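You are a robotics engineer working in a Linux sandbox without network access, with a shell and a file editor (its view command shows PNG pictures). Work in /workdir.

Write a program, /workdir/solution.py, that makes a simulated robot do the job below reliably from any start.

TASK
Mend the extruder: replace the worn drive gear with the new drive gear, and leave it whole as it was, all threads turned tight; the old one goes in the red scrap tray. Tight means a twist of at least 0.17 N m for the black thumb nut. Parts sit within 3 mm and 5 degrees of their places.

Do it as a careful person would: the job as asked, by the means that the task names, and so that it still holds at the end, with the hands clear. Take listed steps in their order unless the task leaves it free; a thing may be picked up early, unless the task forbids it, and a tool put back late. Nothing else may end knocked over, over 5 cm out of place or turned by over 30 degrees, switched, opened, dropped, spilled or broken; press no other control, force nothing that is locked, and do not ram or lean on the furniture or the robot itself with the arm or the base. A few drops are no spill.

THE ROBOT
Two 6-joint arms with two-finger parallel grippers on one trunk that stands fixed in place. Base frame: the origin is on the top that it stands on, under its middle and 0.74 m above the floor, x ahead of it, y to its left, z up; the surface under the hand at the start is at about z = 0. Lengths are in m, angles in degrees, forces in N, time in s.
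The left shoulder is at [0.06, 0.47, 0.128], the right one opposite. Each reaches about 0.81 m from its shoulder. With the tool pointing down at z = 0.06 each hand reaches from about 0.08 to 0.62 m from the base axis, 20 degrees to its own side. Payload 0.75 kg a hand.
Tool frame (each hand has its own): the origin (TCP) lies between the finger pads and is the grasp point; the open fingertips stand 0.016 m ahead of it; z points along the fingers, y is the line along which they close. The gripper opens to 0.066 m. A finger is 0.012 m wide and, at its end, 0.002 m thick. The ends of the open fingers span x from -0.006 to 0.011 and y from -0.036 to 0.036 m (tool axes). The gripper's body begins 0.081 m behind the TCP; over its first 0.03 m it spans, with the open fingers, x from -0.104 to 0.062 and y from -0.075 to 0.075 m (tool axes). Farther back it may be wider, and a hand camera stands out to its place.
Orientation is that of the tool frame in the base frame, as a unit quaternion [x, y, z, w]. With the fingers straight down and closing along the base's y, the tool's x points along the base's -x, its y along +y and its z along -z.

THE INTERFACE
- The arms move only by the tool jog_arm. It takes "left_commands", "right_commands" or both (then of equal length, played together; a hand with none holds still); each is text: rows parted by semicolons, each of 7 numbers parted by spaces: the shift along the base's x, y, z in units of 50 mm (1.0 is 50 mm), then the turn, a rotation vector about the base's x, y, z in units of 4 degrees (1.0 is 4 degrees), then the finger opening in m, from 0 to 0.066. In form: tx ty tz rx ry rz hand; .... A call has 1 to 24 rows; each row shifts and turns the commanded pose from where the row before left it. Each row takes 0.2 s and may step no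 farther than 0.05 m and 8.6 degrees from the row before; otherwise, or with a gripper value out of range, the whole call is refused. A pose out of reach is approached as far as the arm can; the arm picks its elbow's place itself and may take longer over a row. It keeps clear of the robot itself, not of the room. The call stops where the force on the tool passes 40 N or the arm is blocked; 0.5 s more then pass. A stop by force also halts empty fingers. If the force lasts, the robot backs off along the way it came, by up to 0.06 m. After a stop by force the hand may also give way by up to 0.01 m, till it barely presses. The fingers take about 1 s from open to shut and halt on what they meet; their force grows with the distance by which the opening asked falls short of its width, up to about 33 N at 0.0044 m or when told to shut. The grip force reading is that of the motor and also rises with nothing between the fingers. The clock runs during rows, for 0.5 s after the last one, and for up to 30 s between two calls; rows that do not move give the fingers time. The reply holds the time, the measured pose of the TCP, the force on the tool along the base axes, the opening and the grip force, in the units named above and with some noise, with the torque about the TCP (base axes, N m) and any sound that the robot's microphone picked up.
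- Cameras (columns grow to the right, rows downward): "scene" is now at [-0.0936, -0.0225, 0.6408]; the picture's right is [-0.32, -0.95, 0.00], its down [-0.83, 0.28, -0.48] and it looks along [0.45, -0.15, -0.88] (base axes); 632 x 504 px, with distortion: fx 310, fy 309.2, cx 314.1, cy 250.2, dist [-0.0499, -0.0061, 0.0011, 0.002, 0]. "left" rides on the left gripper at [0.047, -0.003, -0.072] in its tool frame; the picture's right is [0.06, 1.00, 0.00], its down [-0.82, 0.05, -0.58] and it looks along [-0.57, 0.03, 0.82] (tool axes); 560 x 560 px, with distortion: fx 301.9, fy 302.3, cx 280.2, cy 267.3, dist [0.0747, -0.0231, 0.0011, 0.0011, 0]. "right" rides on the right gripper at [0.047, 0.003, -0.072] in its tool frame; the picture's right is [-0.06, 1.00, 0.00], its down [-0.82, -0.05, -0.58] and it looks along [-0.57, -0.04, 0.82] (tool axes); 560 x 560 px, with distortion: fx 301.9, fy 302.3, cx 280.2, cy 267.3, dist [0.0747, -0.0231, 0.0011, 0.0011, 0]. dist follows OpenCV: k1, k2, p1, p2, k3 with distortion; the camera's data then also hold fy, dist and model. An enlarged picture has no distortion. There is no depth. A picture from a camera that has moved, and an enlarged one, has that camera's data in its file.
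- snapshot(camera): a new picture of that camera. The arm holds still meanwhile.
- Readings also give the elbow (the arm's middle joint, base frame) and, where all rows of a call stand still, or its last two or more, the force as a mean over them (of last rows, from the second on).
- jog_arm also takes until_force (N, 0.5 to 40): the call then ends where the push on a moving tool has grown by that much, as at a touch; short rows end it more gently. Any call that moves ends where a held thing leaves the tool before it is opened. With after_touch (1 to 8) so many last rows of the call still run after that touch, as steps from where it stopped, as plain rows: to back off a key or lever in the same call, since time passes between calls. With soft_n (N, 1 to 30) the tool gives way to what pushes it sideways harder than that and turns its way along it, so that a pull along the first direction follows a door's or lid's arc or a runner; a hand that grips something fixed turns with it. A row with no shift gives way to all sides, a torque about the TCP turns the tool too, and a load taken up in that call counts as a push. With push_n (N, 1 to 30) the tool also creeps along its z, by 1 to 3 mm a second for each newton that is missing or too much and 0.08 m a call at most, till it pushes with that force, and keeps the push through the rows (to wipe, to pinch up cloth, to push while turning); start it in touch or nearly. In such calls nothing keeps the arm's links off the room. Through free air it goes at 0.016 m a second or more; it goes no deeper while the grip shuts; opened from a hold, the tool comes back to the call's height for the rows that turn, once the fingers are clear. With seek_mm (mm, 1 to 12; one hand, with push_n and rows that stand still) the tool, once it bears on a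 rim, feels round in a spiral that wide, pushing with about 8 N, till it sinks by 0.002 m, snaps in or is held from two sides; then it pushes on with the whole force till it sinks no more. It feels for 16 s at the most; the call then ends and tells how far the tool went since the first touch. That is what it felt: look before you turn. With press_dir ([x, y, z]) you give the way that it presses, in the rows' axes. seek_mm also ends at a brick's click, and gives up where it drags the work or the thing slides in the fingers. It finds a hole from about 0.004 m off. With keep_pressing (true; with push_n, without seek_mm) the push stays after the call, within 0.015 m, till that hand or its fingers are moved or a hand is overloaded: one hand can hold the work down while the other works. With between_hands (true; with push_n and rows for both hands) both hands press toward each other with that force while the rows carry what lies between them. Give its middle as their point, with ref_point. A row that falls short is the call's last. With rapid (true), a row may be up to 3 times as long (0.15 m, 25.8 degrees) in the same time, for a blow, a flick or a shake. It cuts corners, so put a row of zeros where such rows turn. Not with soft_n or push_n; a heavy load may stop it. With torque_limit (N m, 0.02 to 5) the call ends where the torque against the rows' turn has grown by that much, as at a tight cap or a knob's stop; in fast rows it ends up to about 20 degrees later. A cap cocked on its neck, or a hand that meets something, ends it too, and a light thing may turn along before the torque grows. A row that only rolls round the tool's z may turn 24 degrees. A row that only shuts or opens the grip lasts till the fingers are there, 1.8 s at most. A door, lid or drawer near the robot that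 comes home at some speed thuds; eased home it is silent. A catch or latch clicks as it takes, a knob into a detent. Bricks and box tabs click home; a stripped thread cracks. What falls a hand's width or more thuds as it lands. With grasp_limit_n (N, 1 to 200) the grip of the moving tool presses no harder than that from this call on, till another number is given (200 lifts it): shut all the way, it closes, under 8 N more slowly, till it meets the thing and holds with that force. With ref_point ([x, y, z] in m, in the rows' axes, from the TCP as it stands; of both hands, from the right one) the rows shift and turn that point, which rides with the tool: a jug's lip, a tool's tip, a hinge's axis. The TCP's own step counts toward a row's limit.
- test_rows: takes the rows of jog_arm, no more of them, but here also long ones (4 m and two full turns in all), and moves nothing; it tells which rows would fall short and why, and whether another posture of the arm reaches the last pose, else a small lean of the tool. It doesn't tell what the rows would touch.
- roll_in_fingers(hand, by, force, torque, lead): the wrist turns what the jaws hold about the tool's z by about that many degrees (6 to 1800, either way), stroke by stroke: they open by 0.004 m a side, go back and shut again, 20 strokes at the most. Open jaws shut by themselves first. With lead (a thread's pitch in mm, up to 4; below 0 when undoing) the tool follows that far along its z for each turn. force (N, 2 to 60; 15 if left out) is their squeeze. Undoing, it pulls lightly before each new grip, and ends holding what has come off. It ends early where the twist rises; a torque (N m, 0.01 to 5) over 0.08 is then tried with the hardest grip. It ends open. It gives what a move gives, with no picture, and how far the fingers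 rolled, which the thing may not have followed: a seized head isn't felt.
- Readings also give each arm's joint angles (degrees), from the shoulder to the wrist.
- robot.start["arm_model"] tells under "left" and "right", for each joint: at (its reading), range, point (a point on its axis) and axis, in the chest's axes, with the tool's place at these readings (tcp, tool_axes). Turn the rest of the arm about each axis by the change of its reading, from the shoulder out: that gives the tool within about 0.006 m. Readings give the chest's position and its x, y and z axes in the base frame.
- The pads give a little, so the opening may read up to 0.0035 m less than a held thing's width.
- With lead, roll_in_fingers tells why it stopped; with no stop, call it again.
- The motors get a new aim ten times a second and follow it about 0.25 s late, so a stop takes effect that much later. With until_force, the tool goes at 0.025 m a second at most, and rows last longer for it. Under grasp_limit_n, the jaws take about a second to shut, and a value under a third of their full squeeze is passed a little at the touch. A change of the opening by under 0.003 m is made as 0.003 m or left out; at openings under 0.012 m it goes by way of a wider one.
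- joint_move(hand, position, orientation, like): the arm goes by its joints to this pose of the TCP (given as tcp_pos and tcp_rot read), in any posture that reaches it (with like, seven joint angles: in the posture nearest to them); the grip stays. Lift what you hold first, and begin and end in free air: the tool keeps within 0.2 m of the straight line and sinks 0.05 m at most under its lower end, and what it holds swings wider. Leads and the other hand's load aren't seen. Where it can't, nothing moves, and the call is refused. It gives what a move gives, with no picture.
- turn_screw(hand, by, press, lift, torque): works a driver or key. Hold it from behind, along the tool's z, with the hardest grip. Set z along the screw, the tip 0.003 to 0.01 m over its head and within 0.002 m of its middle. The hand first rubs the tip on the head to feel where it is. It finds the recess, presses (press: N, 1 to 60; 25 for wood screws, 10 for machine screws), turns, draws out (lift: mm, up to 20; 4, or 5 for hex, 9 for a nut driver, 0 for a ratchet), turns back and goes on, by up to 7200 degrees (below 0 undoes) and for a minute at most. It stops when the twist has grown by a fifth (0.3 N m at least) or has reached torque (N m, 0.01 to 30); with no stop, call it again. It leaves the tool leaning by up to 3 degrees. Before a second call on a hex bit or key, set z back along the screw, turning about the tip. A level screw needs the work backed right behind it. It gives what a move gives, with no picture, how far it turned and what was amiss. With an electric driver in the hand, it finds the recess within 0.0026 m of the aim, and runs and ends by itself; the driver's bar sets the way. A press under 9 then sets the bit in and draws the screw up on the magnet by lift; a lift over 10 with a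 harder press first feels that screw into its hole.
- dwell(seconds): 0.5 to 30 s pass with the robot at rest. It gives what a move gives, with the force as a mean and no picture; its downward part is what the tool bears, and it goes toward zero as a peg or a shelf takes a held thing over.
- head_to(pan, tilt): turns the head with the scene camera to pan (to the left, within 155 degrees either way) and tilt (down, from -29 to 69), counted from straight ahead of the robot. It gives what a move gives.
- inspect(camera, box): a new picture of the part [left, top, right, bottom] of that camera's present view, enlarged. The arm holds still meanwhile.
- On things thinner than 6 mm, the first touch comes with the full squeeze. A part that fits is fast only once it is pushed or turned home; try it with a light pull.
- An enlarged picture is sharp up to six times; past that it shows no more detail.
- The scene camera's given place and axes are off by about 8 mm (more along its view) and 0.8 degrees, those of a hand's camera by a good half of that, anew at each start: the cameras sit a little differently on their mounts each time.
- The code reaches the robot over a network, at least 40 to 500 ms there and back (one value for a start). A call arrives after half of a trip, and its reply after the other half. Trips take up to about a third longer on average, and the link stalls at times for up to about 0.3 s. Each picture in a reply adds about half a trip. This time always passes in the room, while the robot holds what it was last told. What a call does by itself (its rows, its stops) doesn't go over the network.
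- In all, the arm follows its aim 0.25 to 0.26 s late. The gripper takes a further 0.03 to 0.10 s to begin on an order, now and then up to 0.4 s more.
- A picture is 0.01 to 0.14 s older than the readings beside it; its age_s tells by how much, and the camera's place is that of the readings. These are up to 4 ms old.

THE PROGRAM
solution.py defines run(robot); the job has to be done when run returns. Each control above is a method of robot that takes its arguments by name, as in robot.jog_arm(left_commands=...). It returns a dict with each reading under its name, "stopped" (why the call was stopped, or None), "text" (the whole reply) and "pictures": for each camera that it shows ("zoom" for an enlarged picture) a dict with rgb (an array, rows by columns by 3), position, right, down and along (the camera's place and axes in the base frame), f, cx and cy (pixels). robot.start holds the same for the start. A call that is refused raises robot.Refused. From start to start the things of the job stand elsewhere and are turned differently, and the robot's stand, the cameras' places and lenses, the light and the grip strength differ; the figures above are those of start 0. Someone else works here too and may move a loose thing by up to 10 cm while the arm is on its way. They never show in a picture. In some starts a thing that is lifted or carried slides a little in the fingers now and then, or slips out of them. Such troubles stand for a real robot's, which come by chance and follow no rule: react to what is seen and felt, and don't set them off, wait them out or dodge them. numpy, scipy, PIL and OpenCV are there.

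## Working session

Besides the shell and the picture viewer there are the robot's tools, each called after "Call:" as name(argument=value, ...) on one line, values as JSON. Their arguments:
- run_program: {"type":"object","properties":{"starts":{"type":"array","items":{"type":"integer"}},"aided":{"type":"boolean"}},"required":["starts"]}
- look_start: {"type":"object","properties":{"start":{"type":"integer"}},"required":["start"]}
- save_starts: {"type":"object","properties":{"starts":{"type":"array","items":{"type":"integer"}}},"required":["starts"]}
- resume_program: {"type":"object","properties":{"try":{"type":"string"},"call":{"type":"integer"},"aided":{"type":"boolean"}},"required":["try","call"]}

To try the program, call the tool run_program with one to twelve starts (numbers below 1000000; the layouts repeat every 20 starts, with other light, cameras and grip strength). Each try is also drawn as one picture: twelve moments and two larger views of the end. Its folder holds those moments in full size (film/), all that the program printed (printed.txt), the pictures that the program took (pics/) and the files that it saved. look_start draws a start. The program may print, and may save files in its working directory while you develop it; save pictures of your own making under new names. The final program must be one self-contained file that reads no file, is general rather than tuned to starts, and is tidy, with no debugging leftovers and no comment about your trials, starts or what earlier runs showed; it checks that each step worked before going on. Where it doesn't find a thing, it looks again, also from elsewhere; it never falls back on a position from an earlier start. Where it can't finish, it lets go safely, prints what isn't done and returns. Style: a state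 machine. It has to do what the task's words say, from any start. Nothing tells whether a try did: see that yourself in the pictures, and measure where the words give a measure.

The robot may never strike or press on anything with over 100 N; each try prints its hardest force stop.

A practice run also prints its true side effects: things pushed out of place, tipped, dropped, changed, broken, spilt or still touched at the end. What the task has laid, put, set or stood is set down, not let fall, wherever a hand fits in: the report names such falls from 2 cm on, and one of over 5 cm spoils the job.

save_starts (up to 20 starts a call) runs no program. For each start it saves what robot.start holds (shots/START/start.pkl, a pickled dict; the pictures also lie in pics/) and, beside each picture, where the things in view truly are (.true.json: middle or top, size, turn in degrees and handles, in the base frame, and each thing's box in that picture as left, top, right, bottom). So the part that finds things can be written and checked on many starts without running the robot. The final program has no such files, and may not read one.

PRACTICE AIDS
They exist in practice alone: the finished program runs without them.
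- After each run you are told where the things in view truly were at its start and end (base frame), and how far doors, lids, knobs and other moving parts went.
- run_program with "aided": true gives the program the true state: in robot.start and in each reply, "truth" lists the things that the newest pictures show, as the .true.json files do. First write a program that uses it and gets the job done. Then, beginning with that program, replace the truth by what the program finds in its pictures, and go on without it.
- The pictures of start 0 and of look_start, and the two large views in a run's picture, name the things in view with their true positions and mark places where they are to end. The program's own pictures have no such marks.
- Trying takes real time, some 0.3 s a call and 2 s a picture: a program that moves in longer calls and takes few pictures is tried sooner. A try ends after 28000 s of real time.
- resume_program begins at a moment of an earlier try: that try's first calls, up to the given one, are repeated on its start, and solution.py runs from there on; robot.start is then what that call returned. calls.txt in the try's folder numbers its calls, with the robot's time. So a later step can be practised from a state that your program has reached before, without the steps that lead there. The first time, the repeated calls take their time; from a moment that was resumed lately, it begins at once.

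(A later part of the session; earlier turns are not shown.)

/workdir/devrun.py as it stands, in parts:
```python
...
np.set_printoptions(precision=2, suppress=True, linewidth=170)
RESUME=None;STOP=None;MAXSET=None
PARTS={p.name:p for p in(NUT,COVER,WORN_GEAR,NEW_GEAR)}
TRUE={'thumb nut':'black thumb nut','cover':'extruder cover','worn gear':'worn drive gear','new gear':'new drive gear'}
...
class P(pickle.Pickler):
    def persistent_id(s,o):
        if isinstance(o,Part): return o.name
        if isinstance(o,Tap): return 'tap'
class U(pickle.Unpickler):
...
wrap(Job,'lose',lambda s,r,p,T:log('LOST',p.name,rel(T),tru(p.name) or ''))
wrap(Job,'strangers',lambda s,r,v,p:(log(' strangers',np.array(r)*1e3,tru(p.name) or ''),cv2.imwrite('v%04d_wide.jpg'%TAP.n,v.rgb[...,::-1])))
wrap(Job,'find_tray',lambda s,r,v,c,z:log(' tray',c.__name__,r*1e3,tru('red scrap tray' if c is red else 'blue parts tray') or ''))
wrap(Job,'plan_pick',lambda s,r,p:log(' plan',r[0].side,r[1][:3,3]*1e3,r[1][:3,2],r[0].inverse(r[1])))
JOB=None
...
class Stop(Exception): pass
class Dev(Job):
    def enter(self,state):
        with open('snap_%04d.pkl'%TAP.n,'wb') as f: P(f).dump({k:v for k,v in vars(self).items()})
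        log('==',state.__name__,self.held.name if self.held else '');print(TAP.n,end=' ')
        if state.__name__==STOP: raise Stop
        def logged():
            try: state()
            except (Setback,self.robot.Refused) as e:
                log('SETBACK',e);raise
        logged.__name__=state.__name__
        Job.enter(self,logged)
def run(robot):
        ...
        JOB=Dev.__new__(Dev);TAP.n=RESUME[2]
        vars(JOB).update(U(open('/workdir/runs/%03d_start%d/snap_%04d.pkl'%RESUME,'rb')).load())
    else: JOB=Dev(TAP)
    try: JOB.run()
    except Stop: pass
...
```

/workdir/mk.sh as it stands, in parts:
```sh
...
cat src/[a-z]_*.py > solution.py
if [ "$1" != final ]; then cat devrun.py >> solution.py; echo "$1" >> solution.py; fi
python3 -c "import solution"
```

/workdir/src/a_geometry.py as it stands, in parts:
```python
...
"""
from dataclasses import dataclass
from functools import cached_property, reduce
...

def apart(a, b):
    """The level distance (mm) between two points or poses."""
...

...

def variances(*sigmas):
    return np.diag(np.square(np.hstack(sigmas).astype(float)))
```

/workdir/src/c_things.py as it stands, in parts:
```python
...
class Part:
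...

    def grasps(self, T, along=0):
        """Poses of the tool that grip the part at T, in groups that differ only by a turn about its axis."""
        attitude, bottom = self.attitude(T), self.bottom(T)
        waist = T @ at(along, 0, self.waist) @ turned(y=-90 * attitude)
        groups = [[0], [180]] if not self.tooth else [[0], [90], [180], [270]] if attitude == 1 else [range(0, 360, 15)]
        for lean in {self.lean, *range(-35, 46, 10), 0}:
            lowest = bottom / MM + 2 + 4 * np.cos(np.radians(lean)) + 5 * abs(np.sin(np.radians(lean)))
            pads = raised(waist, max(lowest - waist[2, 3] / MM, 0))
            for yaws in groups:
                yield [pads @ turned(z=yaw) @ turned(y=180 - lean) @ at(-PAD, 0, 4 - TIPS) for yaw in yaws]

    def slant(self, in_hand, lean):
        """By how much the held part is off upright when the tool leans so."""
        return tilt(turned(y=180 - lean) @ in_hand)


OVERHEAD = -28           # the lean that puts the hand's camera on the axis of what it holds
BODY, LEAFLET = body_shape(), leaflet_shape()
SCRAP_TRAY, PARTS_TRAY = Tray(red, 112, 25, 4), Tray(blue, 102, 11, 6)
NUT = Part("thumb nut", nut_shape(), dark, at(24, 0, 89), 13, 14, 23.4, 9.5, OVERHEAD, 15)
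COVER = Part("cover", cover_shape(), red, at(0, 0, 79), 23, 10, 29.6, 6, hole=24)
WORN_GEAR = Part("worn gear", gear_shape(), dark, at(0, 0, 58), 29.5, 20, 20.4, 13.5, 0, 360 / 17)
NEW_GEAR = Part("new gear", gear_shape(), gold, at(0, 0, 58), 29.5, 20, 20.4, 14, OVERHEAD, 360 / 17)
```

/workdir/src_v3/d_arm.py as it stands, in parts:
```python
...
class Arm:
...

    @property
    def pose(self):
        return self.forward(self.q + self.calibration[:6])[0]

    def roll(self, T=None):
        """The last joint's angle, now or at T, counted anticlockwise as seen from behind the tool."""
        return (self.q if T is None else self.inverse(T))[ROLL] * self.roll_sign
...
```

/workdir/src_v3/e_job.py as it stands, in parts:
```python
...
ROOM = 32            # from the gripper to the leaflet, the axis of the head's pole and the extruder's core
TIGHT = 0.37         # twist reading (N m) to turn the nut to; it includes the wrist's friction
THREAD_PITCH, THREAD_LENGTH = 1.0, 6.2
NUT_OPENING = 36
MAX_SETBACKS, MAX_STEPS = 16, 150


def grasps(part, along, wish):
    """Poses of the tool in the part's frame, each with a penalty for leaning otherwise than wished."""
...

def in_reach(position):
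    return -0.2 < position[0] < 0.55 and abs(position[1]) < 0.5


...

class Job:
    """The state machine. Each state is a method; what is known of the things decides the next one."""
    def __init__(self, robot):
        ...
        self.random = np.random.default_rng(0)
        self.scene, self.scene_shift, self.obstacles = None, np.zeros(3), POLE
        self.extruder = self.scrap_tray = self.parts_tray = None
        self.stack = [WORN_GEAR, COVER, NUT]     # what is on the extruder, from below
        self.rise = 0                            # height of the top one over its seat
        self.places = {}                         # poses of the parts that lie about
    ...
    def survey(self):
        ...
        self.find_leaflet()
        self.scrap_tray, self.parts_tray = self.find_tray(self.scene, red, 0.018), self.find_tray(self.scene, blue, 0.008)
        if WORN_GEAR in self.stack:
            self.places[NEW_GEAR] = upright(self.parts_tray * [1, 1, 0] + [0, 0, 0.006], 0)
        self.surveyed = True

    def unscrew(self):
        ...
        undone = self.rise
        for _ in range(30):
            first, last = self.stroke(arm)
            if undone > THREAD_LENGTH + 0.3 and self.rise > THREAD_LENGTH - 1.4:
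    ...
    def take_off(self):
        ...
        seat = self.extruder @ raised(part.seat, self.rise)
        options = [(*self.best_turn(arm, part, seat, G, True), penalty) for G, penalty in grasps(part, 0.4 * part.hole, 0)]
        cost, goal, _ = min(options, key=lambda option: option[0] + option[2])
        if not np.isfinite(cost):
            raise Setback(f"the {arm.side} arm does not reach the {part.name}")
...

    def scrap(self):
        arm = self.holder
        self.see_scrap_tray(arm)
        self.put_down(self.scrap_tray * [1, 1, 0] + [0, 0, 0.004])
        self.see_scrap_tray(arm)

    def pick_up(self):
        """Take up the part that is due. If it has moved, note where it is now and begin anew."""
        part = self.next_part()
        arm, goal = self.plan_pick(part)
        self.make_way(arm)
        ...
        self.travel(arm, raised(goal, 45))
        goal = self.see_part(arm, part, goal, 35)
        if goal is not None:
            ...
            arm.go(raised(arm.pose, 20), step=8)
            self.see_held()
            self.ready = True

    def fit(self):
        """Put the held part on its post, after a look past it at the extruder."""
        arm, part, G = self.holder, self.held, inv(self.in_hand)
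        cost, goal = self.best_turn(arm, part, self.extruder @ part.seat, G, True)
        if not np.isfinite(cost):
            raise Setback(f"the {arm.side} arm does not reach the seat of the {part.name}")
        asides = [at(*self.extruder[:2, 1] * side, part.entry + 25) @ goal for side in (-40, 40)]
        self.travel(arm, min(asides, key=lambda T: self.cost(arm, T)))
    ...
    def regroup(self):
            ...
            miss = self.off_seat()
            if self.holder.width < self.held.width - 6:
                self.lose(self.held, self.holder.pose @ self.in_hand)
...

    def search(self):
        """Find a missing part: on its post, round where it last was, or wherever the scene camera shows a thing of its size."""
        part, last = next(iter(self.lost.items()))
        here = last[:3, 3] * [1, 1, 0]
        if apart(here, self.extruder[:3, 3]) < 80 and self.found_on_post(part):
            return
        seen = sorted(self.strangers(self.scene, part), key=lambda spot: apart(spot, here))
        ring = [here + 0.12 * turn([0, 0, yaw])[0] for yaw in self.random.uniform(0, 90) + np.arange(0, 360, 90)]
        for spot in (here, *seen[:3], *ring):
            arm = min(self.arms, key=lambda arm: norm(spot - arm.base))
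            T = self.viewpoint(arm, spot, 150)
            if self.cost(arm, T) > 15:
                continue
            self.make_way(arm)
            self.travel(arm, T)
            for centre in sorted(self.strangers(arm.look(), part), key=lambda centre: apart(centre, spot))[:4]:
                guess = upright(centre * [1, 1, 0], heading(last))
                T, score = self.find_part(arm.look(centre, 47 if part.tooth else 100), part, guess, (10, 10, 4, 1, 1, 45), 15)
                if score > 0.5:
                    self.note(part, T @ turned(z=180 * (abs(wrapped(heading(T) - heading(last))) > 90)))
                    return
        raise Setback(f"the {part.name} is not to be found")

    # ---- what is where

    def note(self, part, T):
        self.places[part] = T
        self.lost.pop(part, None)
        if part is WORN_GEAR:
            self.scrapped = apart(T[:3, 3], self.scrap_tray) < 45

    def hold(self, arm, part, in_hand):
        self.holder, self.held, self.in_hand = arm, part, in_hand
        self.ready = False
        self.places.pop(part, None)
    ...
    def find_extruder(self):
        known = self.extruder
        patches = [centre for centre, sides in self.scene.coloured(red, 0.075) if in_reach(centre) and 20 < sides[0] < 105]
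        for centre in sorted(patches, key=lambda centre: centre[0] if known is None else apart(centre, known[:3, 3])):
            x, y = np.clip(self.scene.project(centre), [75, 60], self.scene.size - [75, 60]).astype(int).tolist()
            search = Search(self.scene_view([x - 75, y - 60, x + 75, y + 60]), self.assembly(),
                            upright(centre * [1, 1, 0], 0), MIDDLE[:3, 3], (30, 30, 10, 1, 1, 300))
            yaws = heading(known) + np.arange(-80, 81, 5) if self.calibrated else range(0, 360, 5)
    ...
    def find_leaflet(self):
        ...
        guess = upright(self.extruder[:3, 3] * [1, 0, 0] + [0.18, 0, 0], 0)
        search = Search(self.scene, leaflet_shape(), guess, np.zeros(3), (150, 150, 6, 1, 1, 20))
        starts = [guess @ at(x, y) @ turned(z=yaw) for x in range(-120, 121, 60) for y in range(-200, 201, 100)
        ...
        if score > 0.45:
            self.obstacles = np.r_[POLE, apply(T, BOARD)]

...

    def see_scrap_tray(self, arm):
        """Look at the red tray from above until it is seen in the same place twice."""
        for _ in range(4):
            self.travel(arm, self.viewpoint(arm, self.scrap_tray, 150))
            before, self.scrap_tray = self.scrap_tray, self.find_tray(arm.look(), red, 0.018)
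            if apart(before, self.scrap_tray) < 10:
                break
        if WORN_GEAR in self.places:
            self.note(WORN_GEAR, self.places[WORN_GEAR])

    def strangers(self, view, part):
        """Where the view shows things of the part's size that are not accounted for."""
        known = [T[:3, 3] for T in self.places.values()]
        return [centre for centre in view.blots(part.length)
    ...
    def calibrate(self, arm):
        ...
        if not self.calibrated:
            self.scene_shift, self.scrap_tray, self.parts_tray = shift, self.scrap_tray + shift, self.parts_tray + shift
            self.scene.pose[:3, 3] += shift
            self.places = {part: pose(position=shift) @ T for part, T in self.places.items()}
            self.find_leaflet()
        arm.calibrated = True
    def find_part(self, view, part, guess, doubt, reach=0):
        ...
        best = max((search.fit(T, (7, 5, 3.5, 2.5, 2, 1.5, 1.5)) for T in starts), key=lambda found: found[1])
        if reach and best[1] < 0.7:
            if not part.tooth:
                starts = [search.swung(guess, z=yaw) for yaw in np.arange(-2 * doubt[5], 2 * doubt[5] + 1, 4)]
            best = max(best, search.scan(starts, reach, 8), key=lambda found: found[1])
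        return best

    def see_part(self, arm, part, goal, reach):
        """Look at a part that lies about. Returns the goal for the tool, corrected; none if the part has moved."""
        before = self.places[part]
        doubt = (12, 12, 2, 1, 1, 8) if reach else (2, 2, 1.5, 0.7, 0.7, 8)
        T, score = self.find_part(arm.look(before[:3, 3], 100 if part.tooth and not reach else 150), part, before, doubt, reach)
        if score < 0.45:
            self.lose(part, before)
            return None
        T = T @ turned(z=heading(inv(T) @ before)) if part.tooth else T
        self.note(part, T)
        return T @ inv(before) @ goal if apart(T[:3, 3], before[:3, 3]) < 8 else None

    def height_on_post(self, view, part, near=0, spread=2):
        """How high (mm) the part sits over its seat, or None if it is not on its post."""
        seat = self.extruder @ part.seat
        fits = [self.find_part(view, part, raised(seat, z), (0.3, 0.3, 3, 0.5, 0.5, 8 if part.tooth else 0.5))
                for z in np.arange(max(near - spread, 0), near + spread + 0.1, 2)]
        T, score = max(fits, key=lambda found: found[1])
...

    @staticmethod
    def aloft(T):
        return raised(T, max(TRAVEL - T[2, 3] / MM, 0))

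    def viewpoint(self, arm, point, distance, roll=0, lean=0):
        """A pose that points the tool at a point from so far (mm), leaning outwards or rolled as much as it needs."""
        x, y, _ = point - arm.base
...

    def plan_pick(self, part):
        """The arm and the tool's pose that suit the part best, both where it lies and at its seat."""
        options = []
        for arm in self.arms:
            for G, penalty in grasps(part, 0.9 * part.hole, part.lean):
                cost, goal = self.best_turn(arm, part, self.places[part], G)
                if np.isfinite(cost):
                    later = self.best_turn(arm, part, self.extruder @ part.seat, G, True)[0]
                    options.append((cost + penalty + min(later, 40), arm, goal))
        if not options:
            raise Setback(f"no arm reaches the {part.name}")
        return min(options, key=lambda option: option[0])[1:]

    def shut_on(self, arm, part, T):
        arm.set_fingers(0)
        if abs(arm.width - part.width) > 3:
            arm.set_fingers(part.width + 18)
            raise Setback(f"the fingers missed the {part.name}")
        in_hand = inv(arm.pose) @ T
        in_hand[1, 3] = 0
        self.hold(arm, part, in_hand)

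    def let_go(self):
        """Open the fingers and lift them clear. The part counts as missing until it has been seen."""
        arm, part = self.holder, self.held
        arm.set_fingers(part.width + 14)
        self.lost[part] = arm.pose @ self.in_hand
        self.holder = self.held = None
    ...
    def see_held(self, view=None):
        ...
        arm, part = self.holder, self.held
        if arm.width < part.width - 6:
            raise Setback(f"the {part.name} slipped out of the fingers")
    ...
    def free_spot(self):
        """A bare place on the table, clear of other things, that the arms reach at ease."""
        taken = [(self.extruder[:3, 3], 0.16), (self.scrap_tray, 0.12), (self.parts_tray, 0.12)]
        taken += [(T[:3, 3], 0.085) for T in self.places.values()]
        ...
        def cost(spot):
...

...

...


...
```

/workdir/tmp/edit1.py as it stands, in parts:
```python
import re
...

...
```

```bash
cd /workdir && cat > tmp/edit2.py <<'EOF'
p='src/c_things.py'; s=open(p).read()
a=s.index('    def grasps(self'); b=s.index('    def slant')
s=s[:a]+'''    def grasps(self, T, along=0):
        """Poses of the tool that grip the part at T, in groups that differ only by a turn about its axis."""
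        attitude, bottom = self.attitude(T), self.bottom(T)
        groups = [(self.waist, range(0, 360, 15))]
        if attitude == 1:
            groups = [(self.waist, [0]), (self.waist, [180]), (self.height / 2, [90, 270])]
        elif not self.tooth:
            groups = [(self.waist, [0]), (self.waist, [180])]
        for lean in sorted({self.lean, 0, *range(-35, 46, 10)}):
            lowest = bottom / MM + 2 + 4 * np.cos(np.radians(lean)) + 5 * abs(np.sin(np.radians(lean)))
            for height, yaws in groups:
                pads = T @ at(along, 0, height) @ turned(y=-90 * attitude)
                pads = raised(pads, max(lowest - pads[2, 3] / MM, 0))
                yield [pads @ turned(z=yaw) @ turned(y=180 - lean) @ at(-PAD, 0, 4 - TIPS) for yaw in yaws]

    def best_rest(self, in_hand):
        """How far from upright the held part can be set down, as a penalty, and the lean of the tool that does it."""
        options = []
        for lean in range(-35, 46):
            T = turned(y=180 - lean) @ in_hand
            attitude = self.attitude(T)
            options.append((25 * attitude + (tilt(T) / 3 - 30 * attitude) ** 2 + abs(lean) / 100, lean))
        return min(options)
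'''+s[s.index('\n\nOVERHEAD = '):]
open(p,'w').write(s)

p='src/e_job.py'; s=open(p).read()
def sub(old,new,count=1):
    global s
    assert s.count(old)>=1,old
    s=s.replace(old,new) if count==0 else s.replace(old,new,count)
def meth(name,new):
    """replace a method"""
    global s
    a=s.index('    def %s(self'%name)
    import re
    m=re.search(r'\n\n(    def |    @|    # ----|\ndef )',s[a:])
    s=s[:a]+new.strip('\n')+s[a+m.start():] if new else s[:a]+s[a+m.start()+2:]
a=s.index('def grasps(part'); b=s.index('def in_reach'); s=s[:a]+s[b:]
a=s.index('def apart('); b=s.index('class Job'); s=s[:a]+s[b:]
sub('''def in_reach(position):
    return -0.2 < position[0] < 0.55 and abs(position[1]) < 0.5
''','''def in_reach(T):
    return -0.2 < T[0, 3] < 0.55 and abs(T[1, 3]) < 0.5
''')
sub('''        self.scene, self.scene_shift, self.obstacles = None, np.zeros(3), POLE
        self.extruder = self.scrap_tray = self.parts_tray = None
''','''        self.scene, self.scene_shift, self.obstacles = None, np.zeros(3), POLE
        self.extruder = self.leaflet = None
        self.trays = {}                          # their poses
''')
sub('''        self.scrap_tray, self.parts_tray = self.find_tray(self.scene, red, 0.018), self.find_tray(self.scene, blue, 0.008)
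        if WORN_GEAR in self.stack:
            self.places[NEW_GEAR] = upright(self.parts_tray * [1, 1, 0] + [0, 0, 0.006], 0)
''','''        for tray in (SCRAP_TRAY, PARTS_TRAY):
            if not self.find_tray(self.scene, tray, 25) and tray not in self.trays:
                raise Setback(f"the {tray.colour.__name__} tray is not in sight")
        if WORN_GEAR in self.stack:
            self.places[NEW_GEAR] = raised(self.trays[PARTS_TRAY], PARTS_TRAY.floor)
''')
sub('''        for _ in range(30):
            first, last = self.stroke(arm)''','''        for _ in range(MAX_STROKES):
            first, last = self.stroke(arm)''',0)
sub('MAX_SETBACKS, MAX_STEPS = 16, 150','MAX_SETBACKS, MAX_STEPS, MAX_STROKES = 16, 150, 60')
sub('''        options = [(*self.best_turn(arm, part, seat, G, True), penalty) for G, penalty in grasps(part, 0.4 * part.hole, 0)]
        cost, goal, _ = min(options, key=lambda option: option[0] + option[2])
''','''        cost, goal = cheapest((cost + tilt(turned(y=180) @ T) / 6, T) for group in part.grasps(seat, 0.4 * part.hole)
                              for cost, T in [self.easiest(arm, part, group)])
''')
meth('scrap','''
    def scrap(self):
        arm = self.holder
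        self.see_scrap_tray(arm)
        self.put_down(raised(self.trays[SCRAP_TRAY], SCRAP_TRAY.floor)[:3, 3])
        self.see_scrap_tray(arm)
''')
sub('''            self.see_held()
            self.ready = True
''','''            self.see_held()
            self.ready = np.isfinite(self.seating(arm, part, self.in_hand)[0])
''')
sub('''        arm, part, G = self.holder, self.held, inv(self.in_hand)
        cost, goal = self.best_turn(arm, part, self.extruder @ part.seat, G, True)
        if not np.isfinite(cost):
            raise Setback(f"the {arm.side} arm does not reach the seat of the {part.name}")
''','''        arm, part = self.holder, self.held
        goal = self.seating(arm, part, self.in_hand)[1]
''')
sub('''            if self.holder.width < self.held.width - 6:''','''            if self.holder.empty:''')
sub('''        if arm.width < part.width - 6:''','''        if arm.empty:''')
sub('''or arm.width < part.width - 6:''','''or arm.empty:''')
meth('search','''
    def search(self):
        """Find a missing part: on its post, round where it last was, or wherever the scene camera shows its colour."""
        part, last = next(iter(self.lost.items()))
        if apart(last, self.extruder) < 80 and self.found_on_post(part):
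            return
        here, visited = part.middle(last) * [1, 1, 0], []
        ring = [here + 0.13 * turn([0, 0, yaw])[0] for yaw in self.random.uniform(0, 90) + np.arange(0, 360, 90)]
        for spot in (here, *self.suspects(self.scene, part, here), *ring, *[T[:3, 3] for T in self.trays.values()]):
            arm = min(self.arms, key=lambda arm: norm(spot - arm.base))
            T = self.viewpoint(arm, spot * [1, 1, 0], 140)
            if self.cost(arm, T) > 25 or any(apart(spot, other) < 40 for other in visited):
                continue
            visited.append(spot)
            self.make_way(arm)
            self.travel(arm, T)
            view = arm.look()
            for tray in self.trays:
                self.find_tray(view, tray, 7)
            for suspect in self.suspects(view, part, here):
                T, score = self.identify(arm.look(suspect, 60 if part.tooth else 110), part, suspect)
                if score > 0.5:
                    self.note(part, T @ turned(z=180 * (abs(wrapped(heading(T) - heading(last))) > 90)))
                    return
        raise Setback(f"the {part.name} is not to be found")
''')
meth('note','''
    def note(self, part, T):
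        if part.attitude(T) == 1:                # roll it so that its x points down
            T = T @ turned(z=np.degrees(np.arctan2(-T[2, 1], -T[2, 0])))
        self.places[part] = T
        self.lost.pop(part, None)
        if part is WORN_GEAR:
            self.scrapped = np.abs(apply(inv(self.trays[SCRAP_TRAY]), part.middle(T))).max() < 48 * MM
''')
sub('''        patches = [centre for centre, sides in self.scene.coloured(red, 0.075) if in_reach(centre) and 20 < sides[0] < 105]
        for centre in sorted(patches, key=lambda centre: centre[0] if known is None else apart(centre, known[:3, 3])):
            x, y = np.clip(self.scene.project(centre), [75, 60], self.scene.size - [75, 60]).astype(int).tolist()
''','''        patches = [T[:3, 3] for T, sides in self.scene.patches(red, 0.075) if in_reach(T) and 20 < sides[0] < 105]
        for centre in sorted(patches, key=lambda centre: centre[0] if known is None else apart(centre, known)):
            x, y = np.clip(self.scene.project(centre + [0, 0, 0.075]), [75, 60], self.scene.size - [75, 60]).astype(int).tolist()
''')
sub('upright(centre * [1, 1, 0], 0), MIDDLE','upright(centre, 0), MIDDLE')
sub('Search(self.scene, leaflet_shape(), guess','Search(self.scene, LEAFLET, guess')
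sub('''            self.obstacles = np.r_[POLE, apply(T, BOARD)]''','''            self.leaflet, self.obstacles = T, np.r_[POLE, apply(T, BOARD)]''')
meth('find_tray','''
    def find_tray(self, view, tray, tolerance):
        """Note the tray's pose if the view shows a square of its colour and, within the tolerance (mm), of its size."""
        miss, T = cheapest((np.abs(sides - tray.side).max(), T) for T, sides in view.patches(tray.colour, 0.72 * tray.height * MM)
                           if in_reach(T) and apart(T, self.extruder) > 80)
        if miss < tolerance:
            self.trays[tray] = T
        return miss < tolerance
''')
meth('see_scrap_tray','''
    def see_scrap_tray(self, arm):
        """Look at the red tray from above until it is seen in the same place twice."""
        for _ in range(4):
            before = self.trays[SCRAP_TRAY]
            self.travel(arm, self.viewpoint(arm, before[:3, 3], 165))
            if not self.find_tray(arm.look(), SCRAP_TRAY, 28):
                raise Setback("the red tray is not where it was")
            if apart(before, self.trays[SCRAP_TRAY]) < 10:
                break
        if WORN_GEAR in self.places:
            self.note(WORN_GEAR, self.places[WORN_GEAR])
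''')
meth('strangers','''
    def suspects(self, view, part, near):
        """The likeliest places for a missing part among those where the view shows its colour."""
        known = [(other.shape, T) for other, T in self.places.items()] + [(LEAFLET, self.leaflet)] * (self.leaflet is not None)
        merits = []
        for spot, strength in view.spots(part.colour, part.width, known):
            on_extruder = self.assembly().hides(apply(inv(self.extruder), view.eye), apply(inv(self.extruder), [spot]))[0]
            merits.append((strength / (1 + on_extruder) / (1 + (apart(spot, near) / 200) ** 2), spot))
        return [spot for _, spot in sorted(merits, key=lambda found: -found[0])[:4]]

    def identify(self, view, part, spot):
        """The best fit of the part in line with the spot, in any attitude, on the table or on a ledge of the extruder."""
        attitudes = [turned(z=yaw) for yaw in np.arange(0, 180, 5)]
        if part.tooth:
            attitudes = [turned(y=flip) @ turned(z=part.tooth * k / 3) for flip in (0, 180) for k in range(3)]
            attitudes += [turned(z=yaw) @ turned(y=90) for yaw in np.arange(0, 360, 7.5)]
        shifted = []
        for ledge, reach in ((2, np.inf), (12, 90), (58, 40), (74, 40), (90, 40)):
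            foot = view.at_height(view.project(spot), (ledge + 8) * MM) - [0, 0, 8 * MM]
            for R in attitudes if apart(foot, self.extruder) < reach else ():
                search = Search(view, part.shape, part.stood(R, foot) @ R, part.middle(at()), (4, 4, 4, 6, 6, 8),
                                self.standing(part))
                shifted += [(merit, replace(search, guess=T)) for T, merit in search.shifts(search.guess, 18, 1)]
        fits = [search.fit(search.guess) for _, search in sorted(shifted, key=lambda found: -found[0])[:16]]
        return max(fits, key=lambda found: found[1], default=(None, 0))

    def standing(self, part):
        """Shapes and poses of all that is on the table but the part."""
        things = [(self.assembly([part]), self.extruder), *[(tray.shape, T) for tray, T in self.trays.items()]]
        return things + [(other.shape, T) for other, T in self.places.items() if other is not part]
''')
sub('''            self.scene_shift, self.scrap_tray, self.parts_tray = shift, self.scrap_tray + shift, self.parts_tray + shift
            self.scene.pose[:3, 3] += shift
            self.places = {part: pose(position=shift) @ T for part, T in self.places.items()}
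''','''            self.scene_shift = shift
            for T in (self.scene.pose, *self.trays.values(), *self.places.values()):
                T[:3, 3] += shift
''')
sub('''        if reach and best[1] < 0.7:
            if not part.tooth:
                starts = [search.swung(guess, z=yaw) for yaw in np.arange(-2 * doubt[5], 2 * doubt[5] + 1, 4)]
''','''        if reach and best[1] < 0.7:
            if not part.tooth:
                starts = [search.swung(guess, z=yaw) for yaw in np.arange(-2 * doubt[5], 2 * doubt[5] + 1, 4)]
''')
meth('see_part','''
    def see_part(self, arm, part, goal, reach):
        """Look at a part that lies about. Returns the goal for the tool, corrected; none if the part has moved."""
        before, across = self.places[part], 12 if reach else 2
        doubt = (2, across, across, 8, 2, 8) if part.attitude(before) == 1 else (across, across, 2, 1, 1, 8)
        view = arm.look(part.middle(before), 100 if part.tooth and not reach else 150)
        T, score = self.find_part(view, part, before, doubt, reach)
        for rise in (5, -5):
            if score < 0.55:
                T, score = max((T, score), self.find_part(view, part, raised(before, rise), doubt, 10), key=lambda found: found[1])
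        if score < 0.45:
            self.lose(part, before)
            return None
        T = T @ turned(z=heading(inv(T) @ before)) if part.tooth else T
        self.note(part, T)
        return T @ inv(before) @ goal if apart(T, before) < 8 else None
''')
meth('best_turn','''
    def easiest(self, arm, part, poses):
        """The cost and the pose, among these, at which the arm is most at ease and the open fingers most free."""
        things = [(shape, T, 0) for shape, T in self.standing(part) if apart(T, poses[0]) < 170]
        things += [(LEAFLET, self.leaflet, 6)] * (self.leaflet is not None)
        fingers = finger_points(part.width + 16)

        def cost(P):
            total = self.cost(arm, P) + abs(arm.roll(P) - arm.roll()) / 200
            for shape, T, margin in things if np.isfinite(total) else ():
                points = apply(P, fingers)
                free = shape.clearance(apply(inv(T), np.r_[points, points + [0, 0, 0.02]])) - margin
                total += (max(9 - free, 0) / 5) ** 2 + (max(2 - free, 0) / 0.7) ** 2
            return total

        return cheapest((cost(P), P) for P in poses)

    def seating(self, arm, part, in_hand):
        """The cost and the tool's pose for bringing the part to its seat as it lies in the hand."""
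        if part.slant(in_hand, 0) > 62:
            return np.inf, None
        yaws = range(0, 360, 15) if part.tooth else (0,)
        return self.easiest(arm, part, [self.extruder @ part.seat @ turned(z=yaw) @ inv(in_hand) for yaw in yaws])
''')
meth('plan_pick','''
    def plan_pick(self, part):
        """The arm and the tool's pose that suit the part best, both where it lies and for what comes next."""
        options, T = [], self.places[part]
        for arm in self.arms:
            for group in part.grasps(T, 0.9 * part.hole):
                cost, goal = self.easiest(arm, part, group)
                if np.isfinite(cost):
                    in_hand = inv(goal) @ T
                    later = part.slant(in_hand, part.lean) / 6
                    if part is not WORN_GEAR:
                        later = min(later + self.seating(arm, part, in_hand)[0], 35 + part.best_rest(in_hand)[0])
                    options.append((cost + later, (arm, goal)))
        if not options:
            raise Setback(f"no arm reaches the {part.name}")
        return cheapest(options)[1]
''')
meth('shut_on','''
    def shut_on(self, arm, part, T):
        arm.set_fingers(0)
        in_hand = inv(arm.pose) @ T
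        if abs(arm.width - part.span(in_hand)) > 3:
            arm.set_fingers(part.width + 18)
            raise Setback(f"the fingers missed the {part.name}")
        in_hand[1, 3] -= part.middle(in_hand)[1]
        self.hold(arm, part, in_hand)
''')
sub('arm.set_fingers(part.width + 14)','arm.set_fingers(round(arm.width) + 14)')
sub('''        taken = [(self.extruder[:3, 3], 0.16), (self.scrap_tray, 0.12), (self.parts_tray, 0.12)]
        taken += [(T[:3, 3], 0.085) for T in self.places.values()]
''','''        taken = [(self.extruder, 160), *[(T, 120) for T in self.trays.values()], *[(T, 85) for T in self.places.values()]]
''')
sub('''sum(max(radius - norm((spot - centre)[:2]), 0) for centre, radius in taken)''','''sum(max(radius - apart(spot, T), 0) for T, radius in taken) * MM''')
sub('''        yaws = (0,) if part.tooth else range(0, 360, 15)
        goal = min((self.best_turn(arm, part, upright(spot, yaw), inv(self.in_hand)) for yaw in yaws), key=lambda option: option[0])[1]
        self.travel(arm, raised(goal, 22))
        self.see_held()
        goal = upright(spot, heading(arm.pose @ self.in_hand)) @ inv(self.in_hand)
''','''        home = self.nearer_arm(part).base - spot

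        def resting(yaw):
            R = turned(z=yaw) @ turned(y=180 - part.best_rest(self.in_hand)[1])
            return part.stood(R @ self.in_hand, spot) @ R

        def cost(yaw):
            """A part that has to lie on its side should turn its top to the arm, which can then right it."""
            P = resting(yaw)
            return self.cost(arm, P) + abs(arm.roll(P) - arm.roll()) / 200 - 15 * unit(home[:2]) @ (P @ self.in_hand)[:2, 2]

        yaw = min(range(0, 360, 15), key=cost)
        self.travel(arm, raised(resting(yaw), 22))
        self.see_held()
        goal = resting(yaw)
''')
sub('NUT.tips + 1 + TIPS','NUT.waist - 4 + TIPS')
meth('stroke','''
    def stroke(self, arm):
        """The ends of the longest run of headings that the wrist and the obstacles allow, in anticlockwise order."""
        yaws = np.arange(-150, 151, 7.5) - arm.roll(self.at_nut(0))
        rooms = np.array([self.room(self.at_nut(yaw)) for yaw in yaws])
        for margin in (ROOM, ROOM - 3, ROOM - 6):
            clear = rooms >= min(margin, np.percentile(rooms, 65))
            runs = np.split(np.arange(len(yaws)), np.flatnonzero(np.diff(clear)) + 1)
            first, last = yaws[max((run for run in runs if clear[run[0]]), key=len)[[0, -1]]]
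            if last - first >= 150:
                break
        return first, last
''')
sub('''        twists, tight = [0], False
        for _ in np.arange(4, min(last - first, 110), 4):
            if arm.spin(-4, hold=1):
                break
            twists.append(arm.twist)
            steady = np.convolve(twists, [0.5, 0.5], "valid")
            tight = steady.max() > 0.28
            if steady[-1] > TIGHT or (tight and steady.argmax() < len(steady) - 3):
                break
        print(f"  twist on the nut: {max(twists):.2f} N m")
        self.release_nut(arm)
        return tight
''','''        twists, steady = [0], np.zeros(1)
        for _ in np.arange(4, min(last - first, 110), 4):
            if steady[-1] > TIGHT or (steady[:-15] > SNUG).any() or arm.spin(-4, hold=1):
                break
            twists.append(arm.twist)
            steady = np.convolve(twists, [0.5, 0.5], "valid")
        print(f"  twist on the nut: {steady.max():.2f} N m")
        self.release_nut(arm)
        return steady.max() > SNUG
''')
sub('''TIGHT = 0.37         # twist reading (N m) to turn the nut to; it includes the wrist's friction''','''SNUG, TIGHT = 0.28, 0.37     # twist readings (N m), the wrist's friction included: the least, and the one to aim at''')
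open(p,'w').write(s)

p='src/c_things.py'; s=open(p).read()
s=s.replace('''    def best_rest(self''','''    @staticmethod
    def slant(in_hand, lean):
        """By how much the held part is off upright when the tool leans so."""
        return tilt(turned(y=180 - lean) @ in_hand)

    def best_rest(self''')
open(p,'w').write(s)
p='src/a_geometry.py'; s=open(p).read()
s=s.replace('from dataclasses import dataclass','from dataclasses import dataclass, replace')
s=s.replace('''def variances(''','''def cheapest(options):
    """Of pairs of a cost and a thing, the one that costs least."""
    return min(options, key=lambda option: option[0], default=(np.inf, None))


def variances(''')
open(p,'w').write(s)
p='src/d_arm.py'; s=open(p).read()
s=s.replace('''    def roll(self, T=None):''','''    @property
    def empty(self):
        """Have the fingers shut on nothing?"""
        return self.width < 8

    def roll(self, T=None):''')
open(p,'w').write(s)

p='devrun.py'; s=open(p).read()
s=s.replace("if isinstance(o,Part): return o.name","if isinstance(o,Part): return o.name\n        if isinstance(o,Tray): return o.colour.__name__")
s=s.replace("PARTS={p.name:p for p in(NUT,COVER,WORN_GEAR,NEW_GEAR)}","PARTS={p.name:p for p in(NUT,COVER,WORN_GEAR,NEW_GEAR)};PARTS.update(red=SCRAP_TRAY,blue=PARTS_TRAY)")
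a=s.index("wrap(Job,'strangers'"); b=s.index("wrap(Job,'plan_pick'")
s=s[:a]+'''wrap(Job,'suspects',lambda s,r,v,p,n:(log(' suspects',(np.array(r).reshape(-1,3)[:,:2]*1e3).round().tolist(),tru(p.name) or ''),cv2.imwrite('v%04d_wide.jpg'%TAP.n,v.rgb[...,::-1])))
def after_id(s,r,v,p,spot):
    log(' identify',p.name,r[1],r[0] is not None and np.r_[p.middle(r[0])*1e3,r[0][:3,2]],tru(p.name) or '')
    if r[0] is not None: keep(v,p.shape,r[0],'id'+p.name,r[1],s.standing(p))
    with open('id_%04d.pkl'%TAP.n,'wb') as f: P(f).dump(dict(rgb=v.rgb,pose=v.pose,f=v.f,c=v.centre,blockers=v.blockers,part=p,spot=spot,truth=tru(p.name),job={k:x for k,x in vars(s).items() if k in('extruder','trays','places','stack','rise','leaflet')}))
wrap(Job,'identify',after_id)
wrap(Job,'find_tray',lambda s,r,v,c,z:log(' tray',c.colour.__name__,r,c in s.trays and rel(s.trays[c]),tru('red scrap tray' if c is SCRAP_TRAY else 'blue parts tray') or ''))
'''+s[b:]
s=s.replace("RESUME=None;","DROP=[];RESUME=None;")
s=s.replace('''        def logged():
            try: state()''','''        def logged():
            try:
                drops=DROP.get(self.startkey(),[]) if isinstance(DROP,dict) else DROP
                if drops and self.held is not None and self.held.name==drops[0][0] and state.__name__==drops[0][1]: self.drop(*drops.pop(0)[2:])
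                state()''')
s=s.replace('''class Dev(Job):
''','''class Dev(Job):
    def drop(self,height=None,lean=None,dx=0,dy=0):
        a=self.holder;r=np.random.default_rng(int(abs(a.q[0])*1000))
        T=at(dx,dy)@raised(a.pose,(height or r.uniform(60,170))-a.pose[2,3]/MM)
        lean=r.uniform(-35,35) if lean is None else lean
        T=T@turned(y=lean)
        if np.isfinite(a.strain(T)) and self.room(T)>25: a.go(T)
        else: a.go(raised(a.pose,60))
        a.set_fingers(50);a.set_fingers(0);log('DROPPED',rel(a.pose));raise Setback('dropped on purpose')
''')
s=s.replace('''.load())
    else''','''.load())
        if not hasattr(JOB,'trays'): JOB.trays={};JOB.leaflet=None;JOB.surveyed=False
    else''')
open(p,'w').write(s)
EOF
python3 tmp/edit2.py && sh mk.sh 'MAXSET=5;RESUME=(40,12,233)' && python3 - <<'EOF'
from devlib import *
import time
j=snap(40,12,220)
j.trays={SCRAP_TRAY:upright(j.scrap_tray*[1,1,0],-126),PARTS_TRAY:upright(j.parts_tray*[1,1,0],-88)};j.leaflet=None
t=time.time();print(j.next_part().name);a,g=j.plan_pick(j.next_part());print(a.side,g,time.time()-t)
EOF
```

```text
new gear
left [[ 0.85  0.26  0.45  0.22]
 [ 0.23 -0.97  0.12  0.22]
 [ 0.47  0.   -0.88  0.03]
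 [ 0.    0.    0.    1.  ]] 1.139172077178955
```

Call:
resume_program(try="040_start12", call=233, aided=true)

```text
start 12: the program ran to its end; ended at 748 s after 166 calls; force stops 0; side effects: none; picture: runs/041_start12/film.png
truly, at the start (base frame, m): extruder middle [0.168, 0.061, 0.051], turned -131.0 degrees; new drive gear middle [0.229, 0.224, 0.016], turned -88.0 degrees; extruder cover middle [0.168, 0.061, 0.084], turned -131.0 degrees; black thumb nut middle [0.152, 0.043, 0.096], turned -131.0 degrees; scrap top [0.222, -0.182, 0.004], turned -126.0 degrees; extruder leaflet middle [0.457, 0.062, 0.133], turned -77.0 degrees; blue parts tray middle [0.229, 0.224, 0.006], turned -88.0 degrees; red scrap tray middle [0.222, -0.182, 0.013], turned -126.0 degrees; teal refill coil middle [0.45, 0.42, 0.018], turned -172.0 degrees
truly, at the end (base frame, m): extruder middle [0.167, 0.061, 0.051], turned -131.0 degrees; new drive gear middle [0.319, 0.172, 0.011], turned -172.0 degrees; extruder cover middle [0.116, 0.276, 0.005], turned -105.0 degrees; black thumb nut middle [0.076, 0.195, 0.007], turned 45.0 degrees; worn drive gear middle [0.222, -0.182, 0.014], turned -120.0 degrees; scrap top [0.222, -0.181, 0.004], turned -126.0 degrees; teal refill coil middle [0.45, 0.42, 0.018], turned -172.0 degrees; blue parts tray middle [0.229, 0.223, 0.006], turned -88.0 degrees
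233 survey
238 search
241 pick_up
  the new gear is missing
251 search
256 pick_up
  the new gear is missing
259 search
275 pick_up
  the new gear is missing
278 search
283 pick_up
  the new gear is missing
286 search
306 pick_up
  the new gear is missing
309 search
313 pick_up
  the new gear is missing
315 search
319 pick_up
  the new gear is missing
324 search
331 pick_up
  the new gear is missing
335 search
358 pick_up
  the new gear is missing
362 search
  the extruder is not where it was
366 regroup
366 survey
372 search
  the extruder is not where it was
376 regroup
376 survey
382 search
  the extruder is not where it was
386 regroup
386 survey
392 search
  the extruder is not where it was
396 regroup
396 withdraw
not done: the new gear is not fitted, the cover is not fitted, the thumb nut is not fitted, the nut is not tight
calls 399 pics 68 cpu 46
```

```bash
cd /workdir && cut -c1-200 runs/041_start12/log.txt | head -70; python3 mont.py tmp/m.png 4 450 $(ls runs/041_start12/v0*.jpg | sed -n 2,13p)
```

```text
 233     0 == survey 
 237   439 SAID ['taken']
 238   439  scene [ 167.92   58.36    0.5  -131.35    0.35] ([0.167, 0.061, 0.051], -131.0, 0)
 238   439  leaflet [[0.36 0.04 0.01]] ([0.457, 0.062, 0.133], -77.0, 0)
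 238   439  tray red True [ 220.98 -177.06    0.     53.4     0.  ] ([0.222, -0.181, 0.013], -126.0, 0)
 238   439  tray blue True [231.77 225.68   0.     1.24   0.  ] ([0.229, 0.223, 0.006], -88.0, 0)
 238   439 == search 
 238   439  suspects [[325.0, 175.0], [490.0, 439.0], [-179.0, -395.0], [-179.0, -491.0]] ([0.323, 0.173, 0.011], -172.0, 90)
 240   445  tray red False [ 220.98 -177.06    0.     53.4     0.  ] ([0.222, -0.181, 0.013], -126.0, 0)
 240   445  tray blue True [230.41 225.95   0.     1.54   0.  ] ([0.229, 0.223, 0.006], -88.0, 0)
 240   445  suspects [[322.0, 169.0]] ([0.323, 0.173, 0.011], -172.0, 90)
 241   445  identify new gear 0.53 [325.42 175.53  11.16   0.11  -0.99   0.04] ([0.323, 0.173, 0.011], -172.0, 90)
 241   445 == pick_up 
 241   445  plan left [321.38 175.59  22.99] [ 0.57  0.03 -0.82] [ 61.83  14.05 122.83 -48.99  42.84 113.47]
 244   452  part new gear 0.56 [ 0.9  -2.09  1.51 -1.29  4.43 -1.74] ([0.323, 0.173, 0.011], -172.0, 90)
 250   463    settle [-0.78  0.72 -0.68]
 251   463  part new gear 0.44 [-0.11  0.04  0.53  0.56  4.36 -0.31] ([0.323, 0.173, 0.011], -172.0, 90)
 251   463  part new gear 0.43 [-0.31 -0.28 -4.26 -0.53  3.9  -2.65] ([0.323, 0.173, 0.011], -172.0, 90)
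 251   463  part new gear 0.44 [-0.    0.06  5.45  0.65  4.49 -0.15] ([0.323, 0.173, 0.011], -172.0, 90)
 251   463 LOST new gear [325.23 183.37  12.25 -85.2   86.72] ([0.323, 0.173, 0.011], -172.0, 90)
 251   463 == search 
 251   463  suspects [[325.0, 175.0], [490.0, 439.0], [-179.0, -395.0], [-179.0, -491.0]] ([0.323, 0.173, 0.011], -172.0, 90)
 254   471  tray red False [ 220.98 -177.06    0.     53.4     0.  ] ([0.222, -0.181, 0.013], -126.0, 0)
 254   471  tray blue False [230.41 225.95   0.     1.54   0.  ] ([0.229, 0.223, 0.006], -88.0, 0)
 254   471  suspects [[322.0, 172.0], [202.0, 58.0]] ([0.323, 0.173, 0.011], -172.0, 90)
 255   471  identify new gear 0.47 [324.32 174.34  11.92   0.13  -0.99   0.05] ([0.323, 0.173, 0.011], -172.0, 90)
 256   471  identify new gear 0.66 [196.93  69.11  24.57  -0.96   0.28   0.01] ([0.323, 0.173, 0.011], -172.0, 90)
 256   471 == pick_up 
 256   471  plan left [199.39  68.38  35.24] [-0.25  0.08 -0.96] [63.36 27.98 89.51 16.29 74.83 46.06]
 259   480  part new gear 0.32 [-4.29 18.28 -0.34  1.64 -0.12  0.99] ([0.323, 0.173, 0.011], -172.0, 90)
 259   480  part new gear 0.28 [-4.96  0.57  0.08 -2.39 -0.43  1.72] ([0.323, 0.173, 0.011], -172.0, 90)
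 259   480  part new gear 0.28 [-5.9  12.94  0.32  5.05 -1.18  0.35] ([0.323, 0.173, 0.011], -172.0, 90)
 259   480 LOST new gear [206.52  66.26  24.5  163.44  89.59] ([0.323, 0.173, 0.011], -172.0, 90)
 259   480 == search 
 262   488  locate 0.81 [ 0.85  5.8  -0.1   0.51  0.07  0.01]
 262   488  height new gear None ([0.323, 0.173, 0.011], -172.0, 90)
 262   488  suspects [[325.0, 175.0], [490.0, 439.0], [-179.0, -395.0], [-179.0, -491.0]] ([0.323, 0.173, 0.011], -172.0, 90)
 264   491  tray red False [ 220.98 -177.06    0.     53.4     0.  ] ([0.222, -0.181, 0.013], -126.0, 0)
 264   491  tray blue False [230.41 225.95   0.     1.54   0.  ] ([0.229, 0.223, 0.006], -88.0, 0)
 264   491  suspects [[163.0, 97.0]] ([0.323, 0.173, 0.011], -172.0, 90)
 265   491  identify new gear 0.43 [167.61  88.7   23.49   0.66   0.75  -0.08] ([0.323, 0.173, 0.011], -172.0, 90)
 268   499  tray red False [ 220.98 -177.06    0.     53.4     0.  ] ([0.222, -0.181, 0.013], -126.0, 0)
 268   499  tray blue False [230.41 225.95   0.     1.54   0.  ] ([0.229, 0.223, 0.006], -88.0, 0)
 268   499  suspects [[322.0, 172.0], [199.0, 58.0]] ([0.323, 0.173, 0.011], -172.0, 90)
 269   499  identify new gear 0.45 [324.42 174.62  11.74   0.13  -0.99   0.05] ([0.323, 0.173, 0.011], -172.0, 90)
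 270   499  identify new gear 0.46 [196.89  69.27  23.49  -0.97   0.26   0.01] ([0.323, 0.173, 0.011], -172.0, 90)
 272   508 MOVED extruder leaflet [11.  8.  0.] -3.00 0 hands [0.48 0.44 0.14] [ 0.28 -0.34  0.2 ]
 273   508  tray red False [ 220.98 -177.06    0.     53.4     0.  ] ([0.222, -0.181, 0.013], -126.0, 0)
 273   508  tray blue False [230.41 225.95   0.     1.54   0.  ] ([0.229, 0.223, 0.006], -88.0, 0)
 273   508  suspects [[454.0, 388.0], [478.0, 400.0]] ([0.319, 0.172, 0.011], -172.0, 90)
 274   508  identify new gear 0.42 [467.78 377.44  16.11   0.79   0.62  -0.04] ([0.319, 0.172, 0.011], -172.0, 90)
 275   508  identify new gear 0.54 [490.94 387.81  20.29  -0.79  -0.62   0.02] ([0.319, 0.172, 0.011], -172.0, 90)
 275   508 == pick_up 
 275   508  plan left [484.81 382.99  32.27] [ 0.44  0.35 -0.83] [ 22.72  17.75 113.69 -43.32  43.98  99.12]
 278   517  part new gear 0.28 [ 0.75 23.48  0.32  4.35  4.03 -4.38] ([0.319, 0.172, 0.011], -172.0, 90)
 278   517  part new gear 0.21 [10.86  3.71  0.15  0.22  0.15 -1.75] ([0.319, 0.172, 0.011], -172.0, 90)
 278   517  part new gear 0.22 [-5.38  2.8  -0.3   2.09  2.03 -0.54] ([0.319, 0.172, 0.011], -172.0, 90)
 278   517 LOST new gear [ 498.8   393.99   20.1  -141.8    88.94] ([0.319, 0.172, 0.011], -172.0, 90)
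 278   517 == search 
 278   517  suspects [[490.0, 439.0], [325.0, 175.0], [-179.0, -395.0], [-179.0, -491.0]] ([0.319, 0.172, 0.011], -172.0, 90)
 281   524  tray red False [ 220.98 -177.06    0.     53.4     0.  ] ([0.222, -0.181, 0.013], -126.0, 0)
 281   524  tray blue False [230.41 225.95   0.     1.54   0.  ] ([0.229, 0.223, 0.006], -88.0, 0)
 281   524  suspects [[439.0, 445.0], [430.0, 403.0]] ([0.319, 0.172, 0.011], -172.0, 90)
 282   524  identify new gear 0.21 [430.19 456.51  16.75   0.49  -0.87  -0.04] ([0.319, 0.172, 0.011], -172.0, 90)
 283   524  identify new gear 0.53 [420.69 396.52  14.4   -0.78  -0.62   0.05] ([0.319, 0.172, 0.011], -172.0, 90)
 283   524 == pick_up 
 283   524  plan left [420.74 396.56  26.41] [-0.04 -0.03 -1.  ] [  8.32  14.79 111.57   6.67  57.1   49.43]
 286   532  part new gear 0.36 [-11.65  12.33  -1.     1.85   3.2   -4.22] ([0.319, 0.172, 0.011], -172.0, 90)
 286   532  part new gear 0.39 [-1.34  9.48 -0.2   0.24  0.41  1.  ] ([0.319, 0.172, 0.011], -172.0, 90)
 286   532  part new gear 0.42 [-3.04 13.45 -1.03  1.64  3.54  3.58] ([0.319, 0.172, 0.011], -172.0, 90)
```

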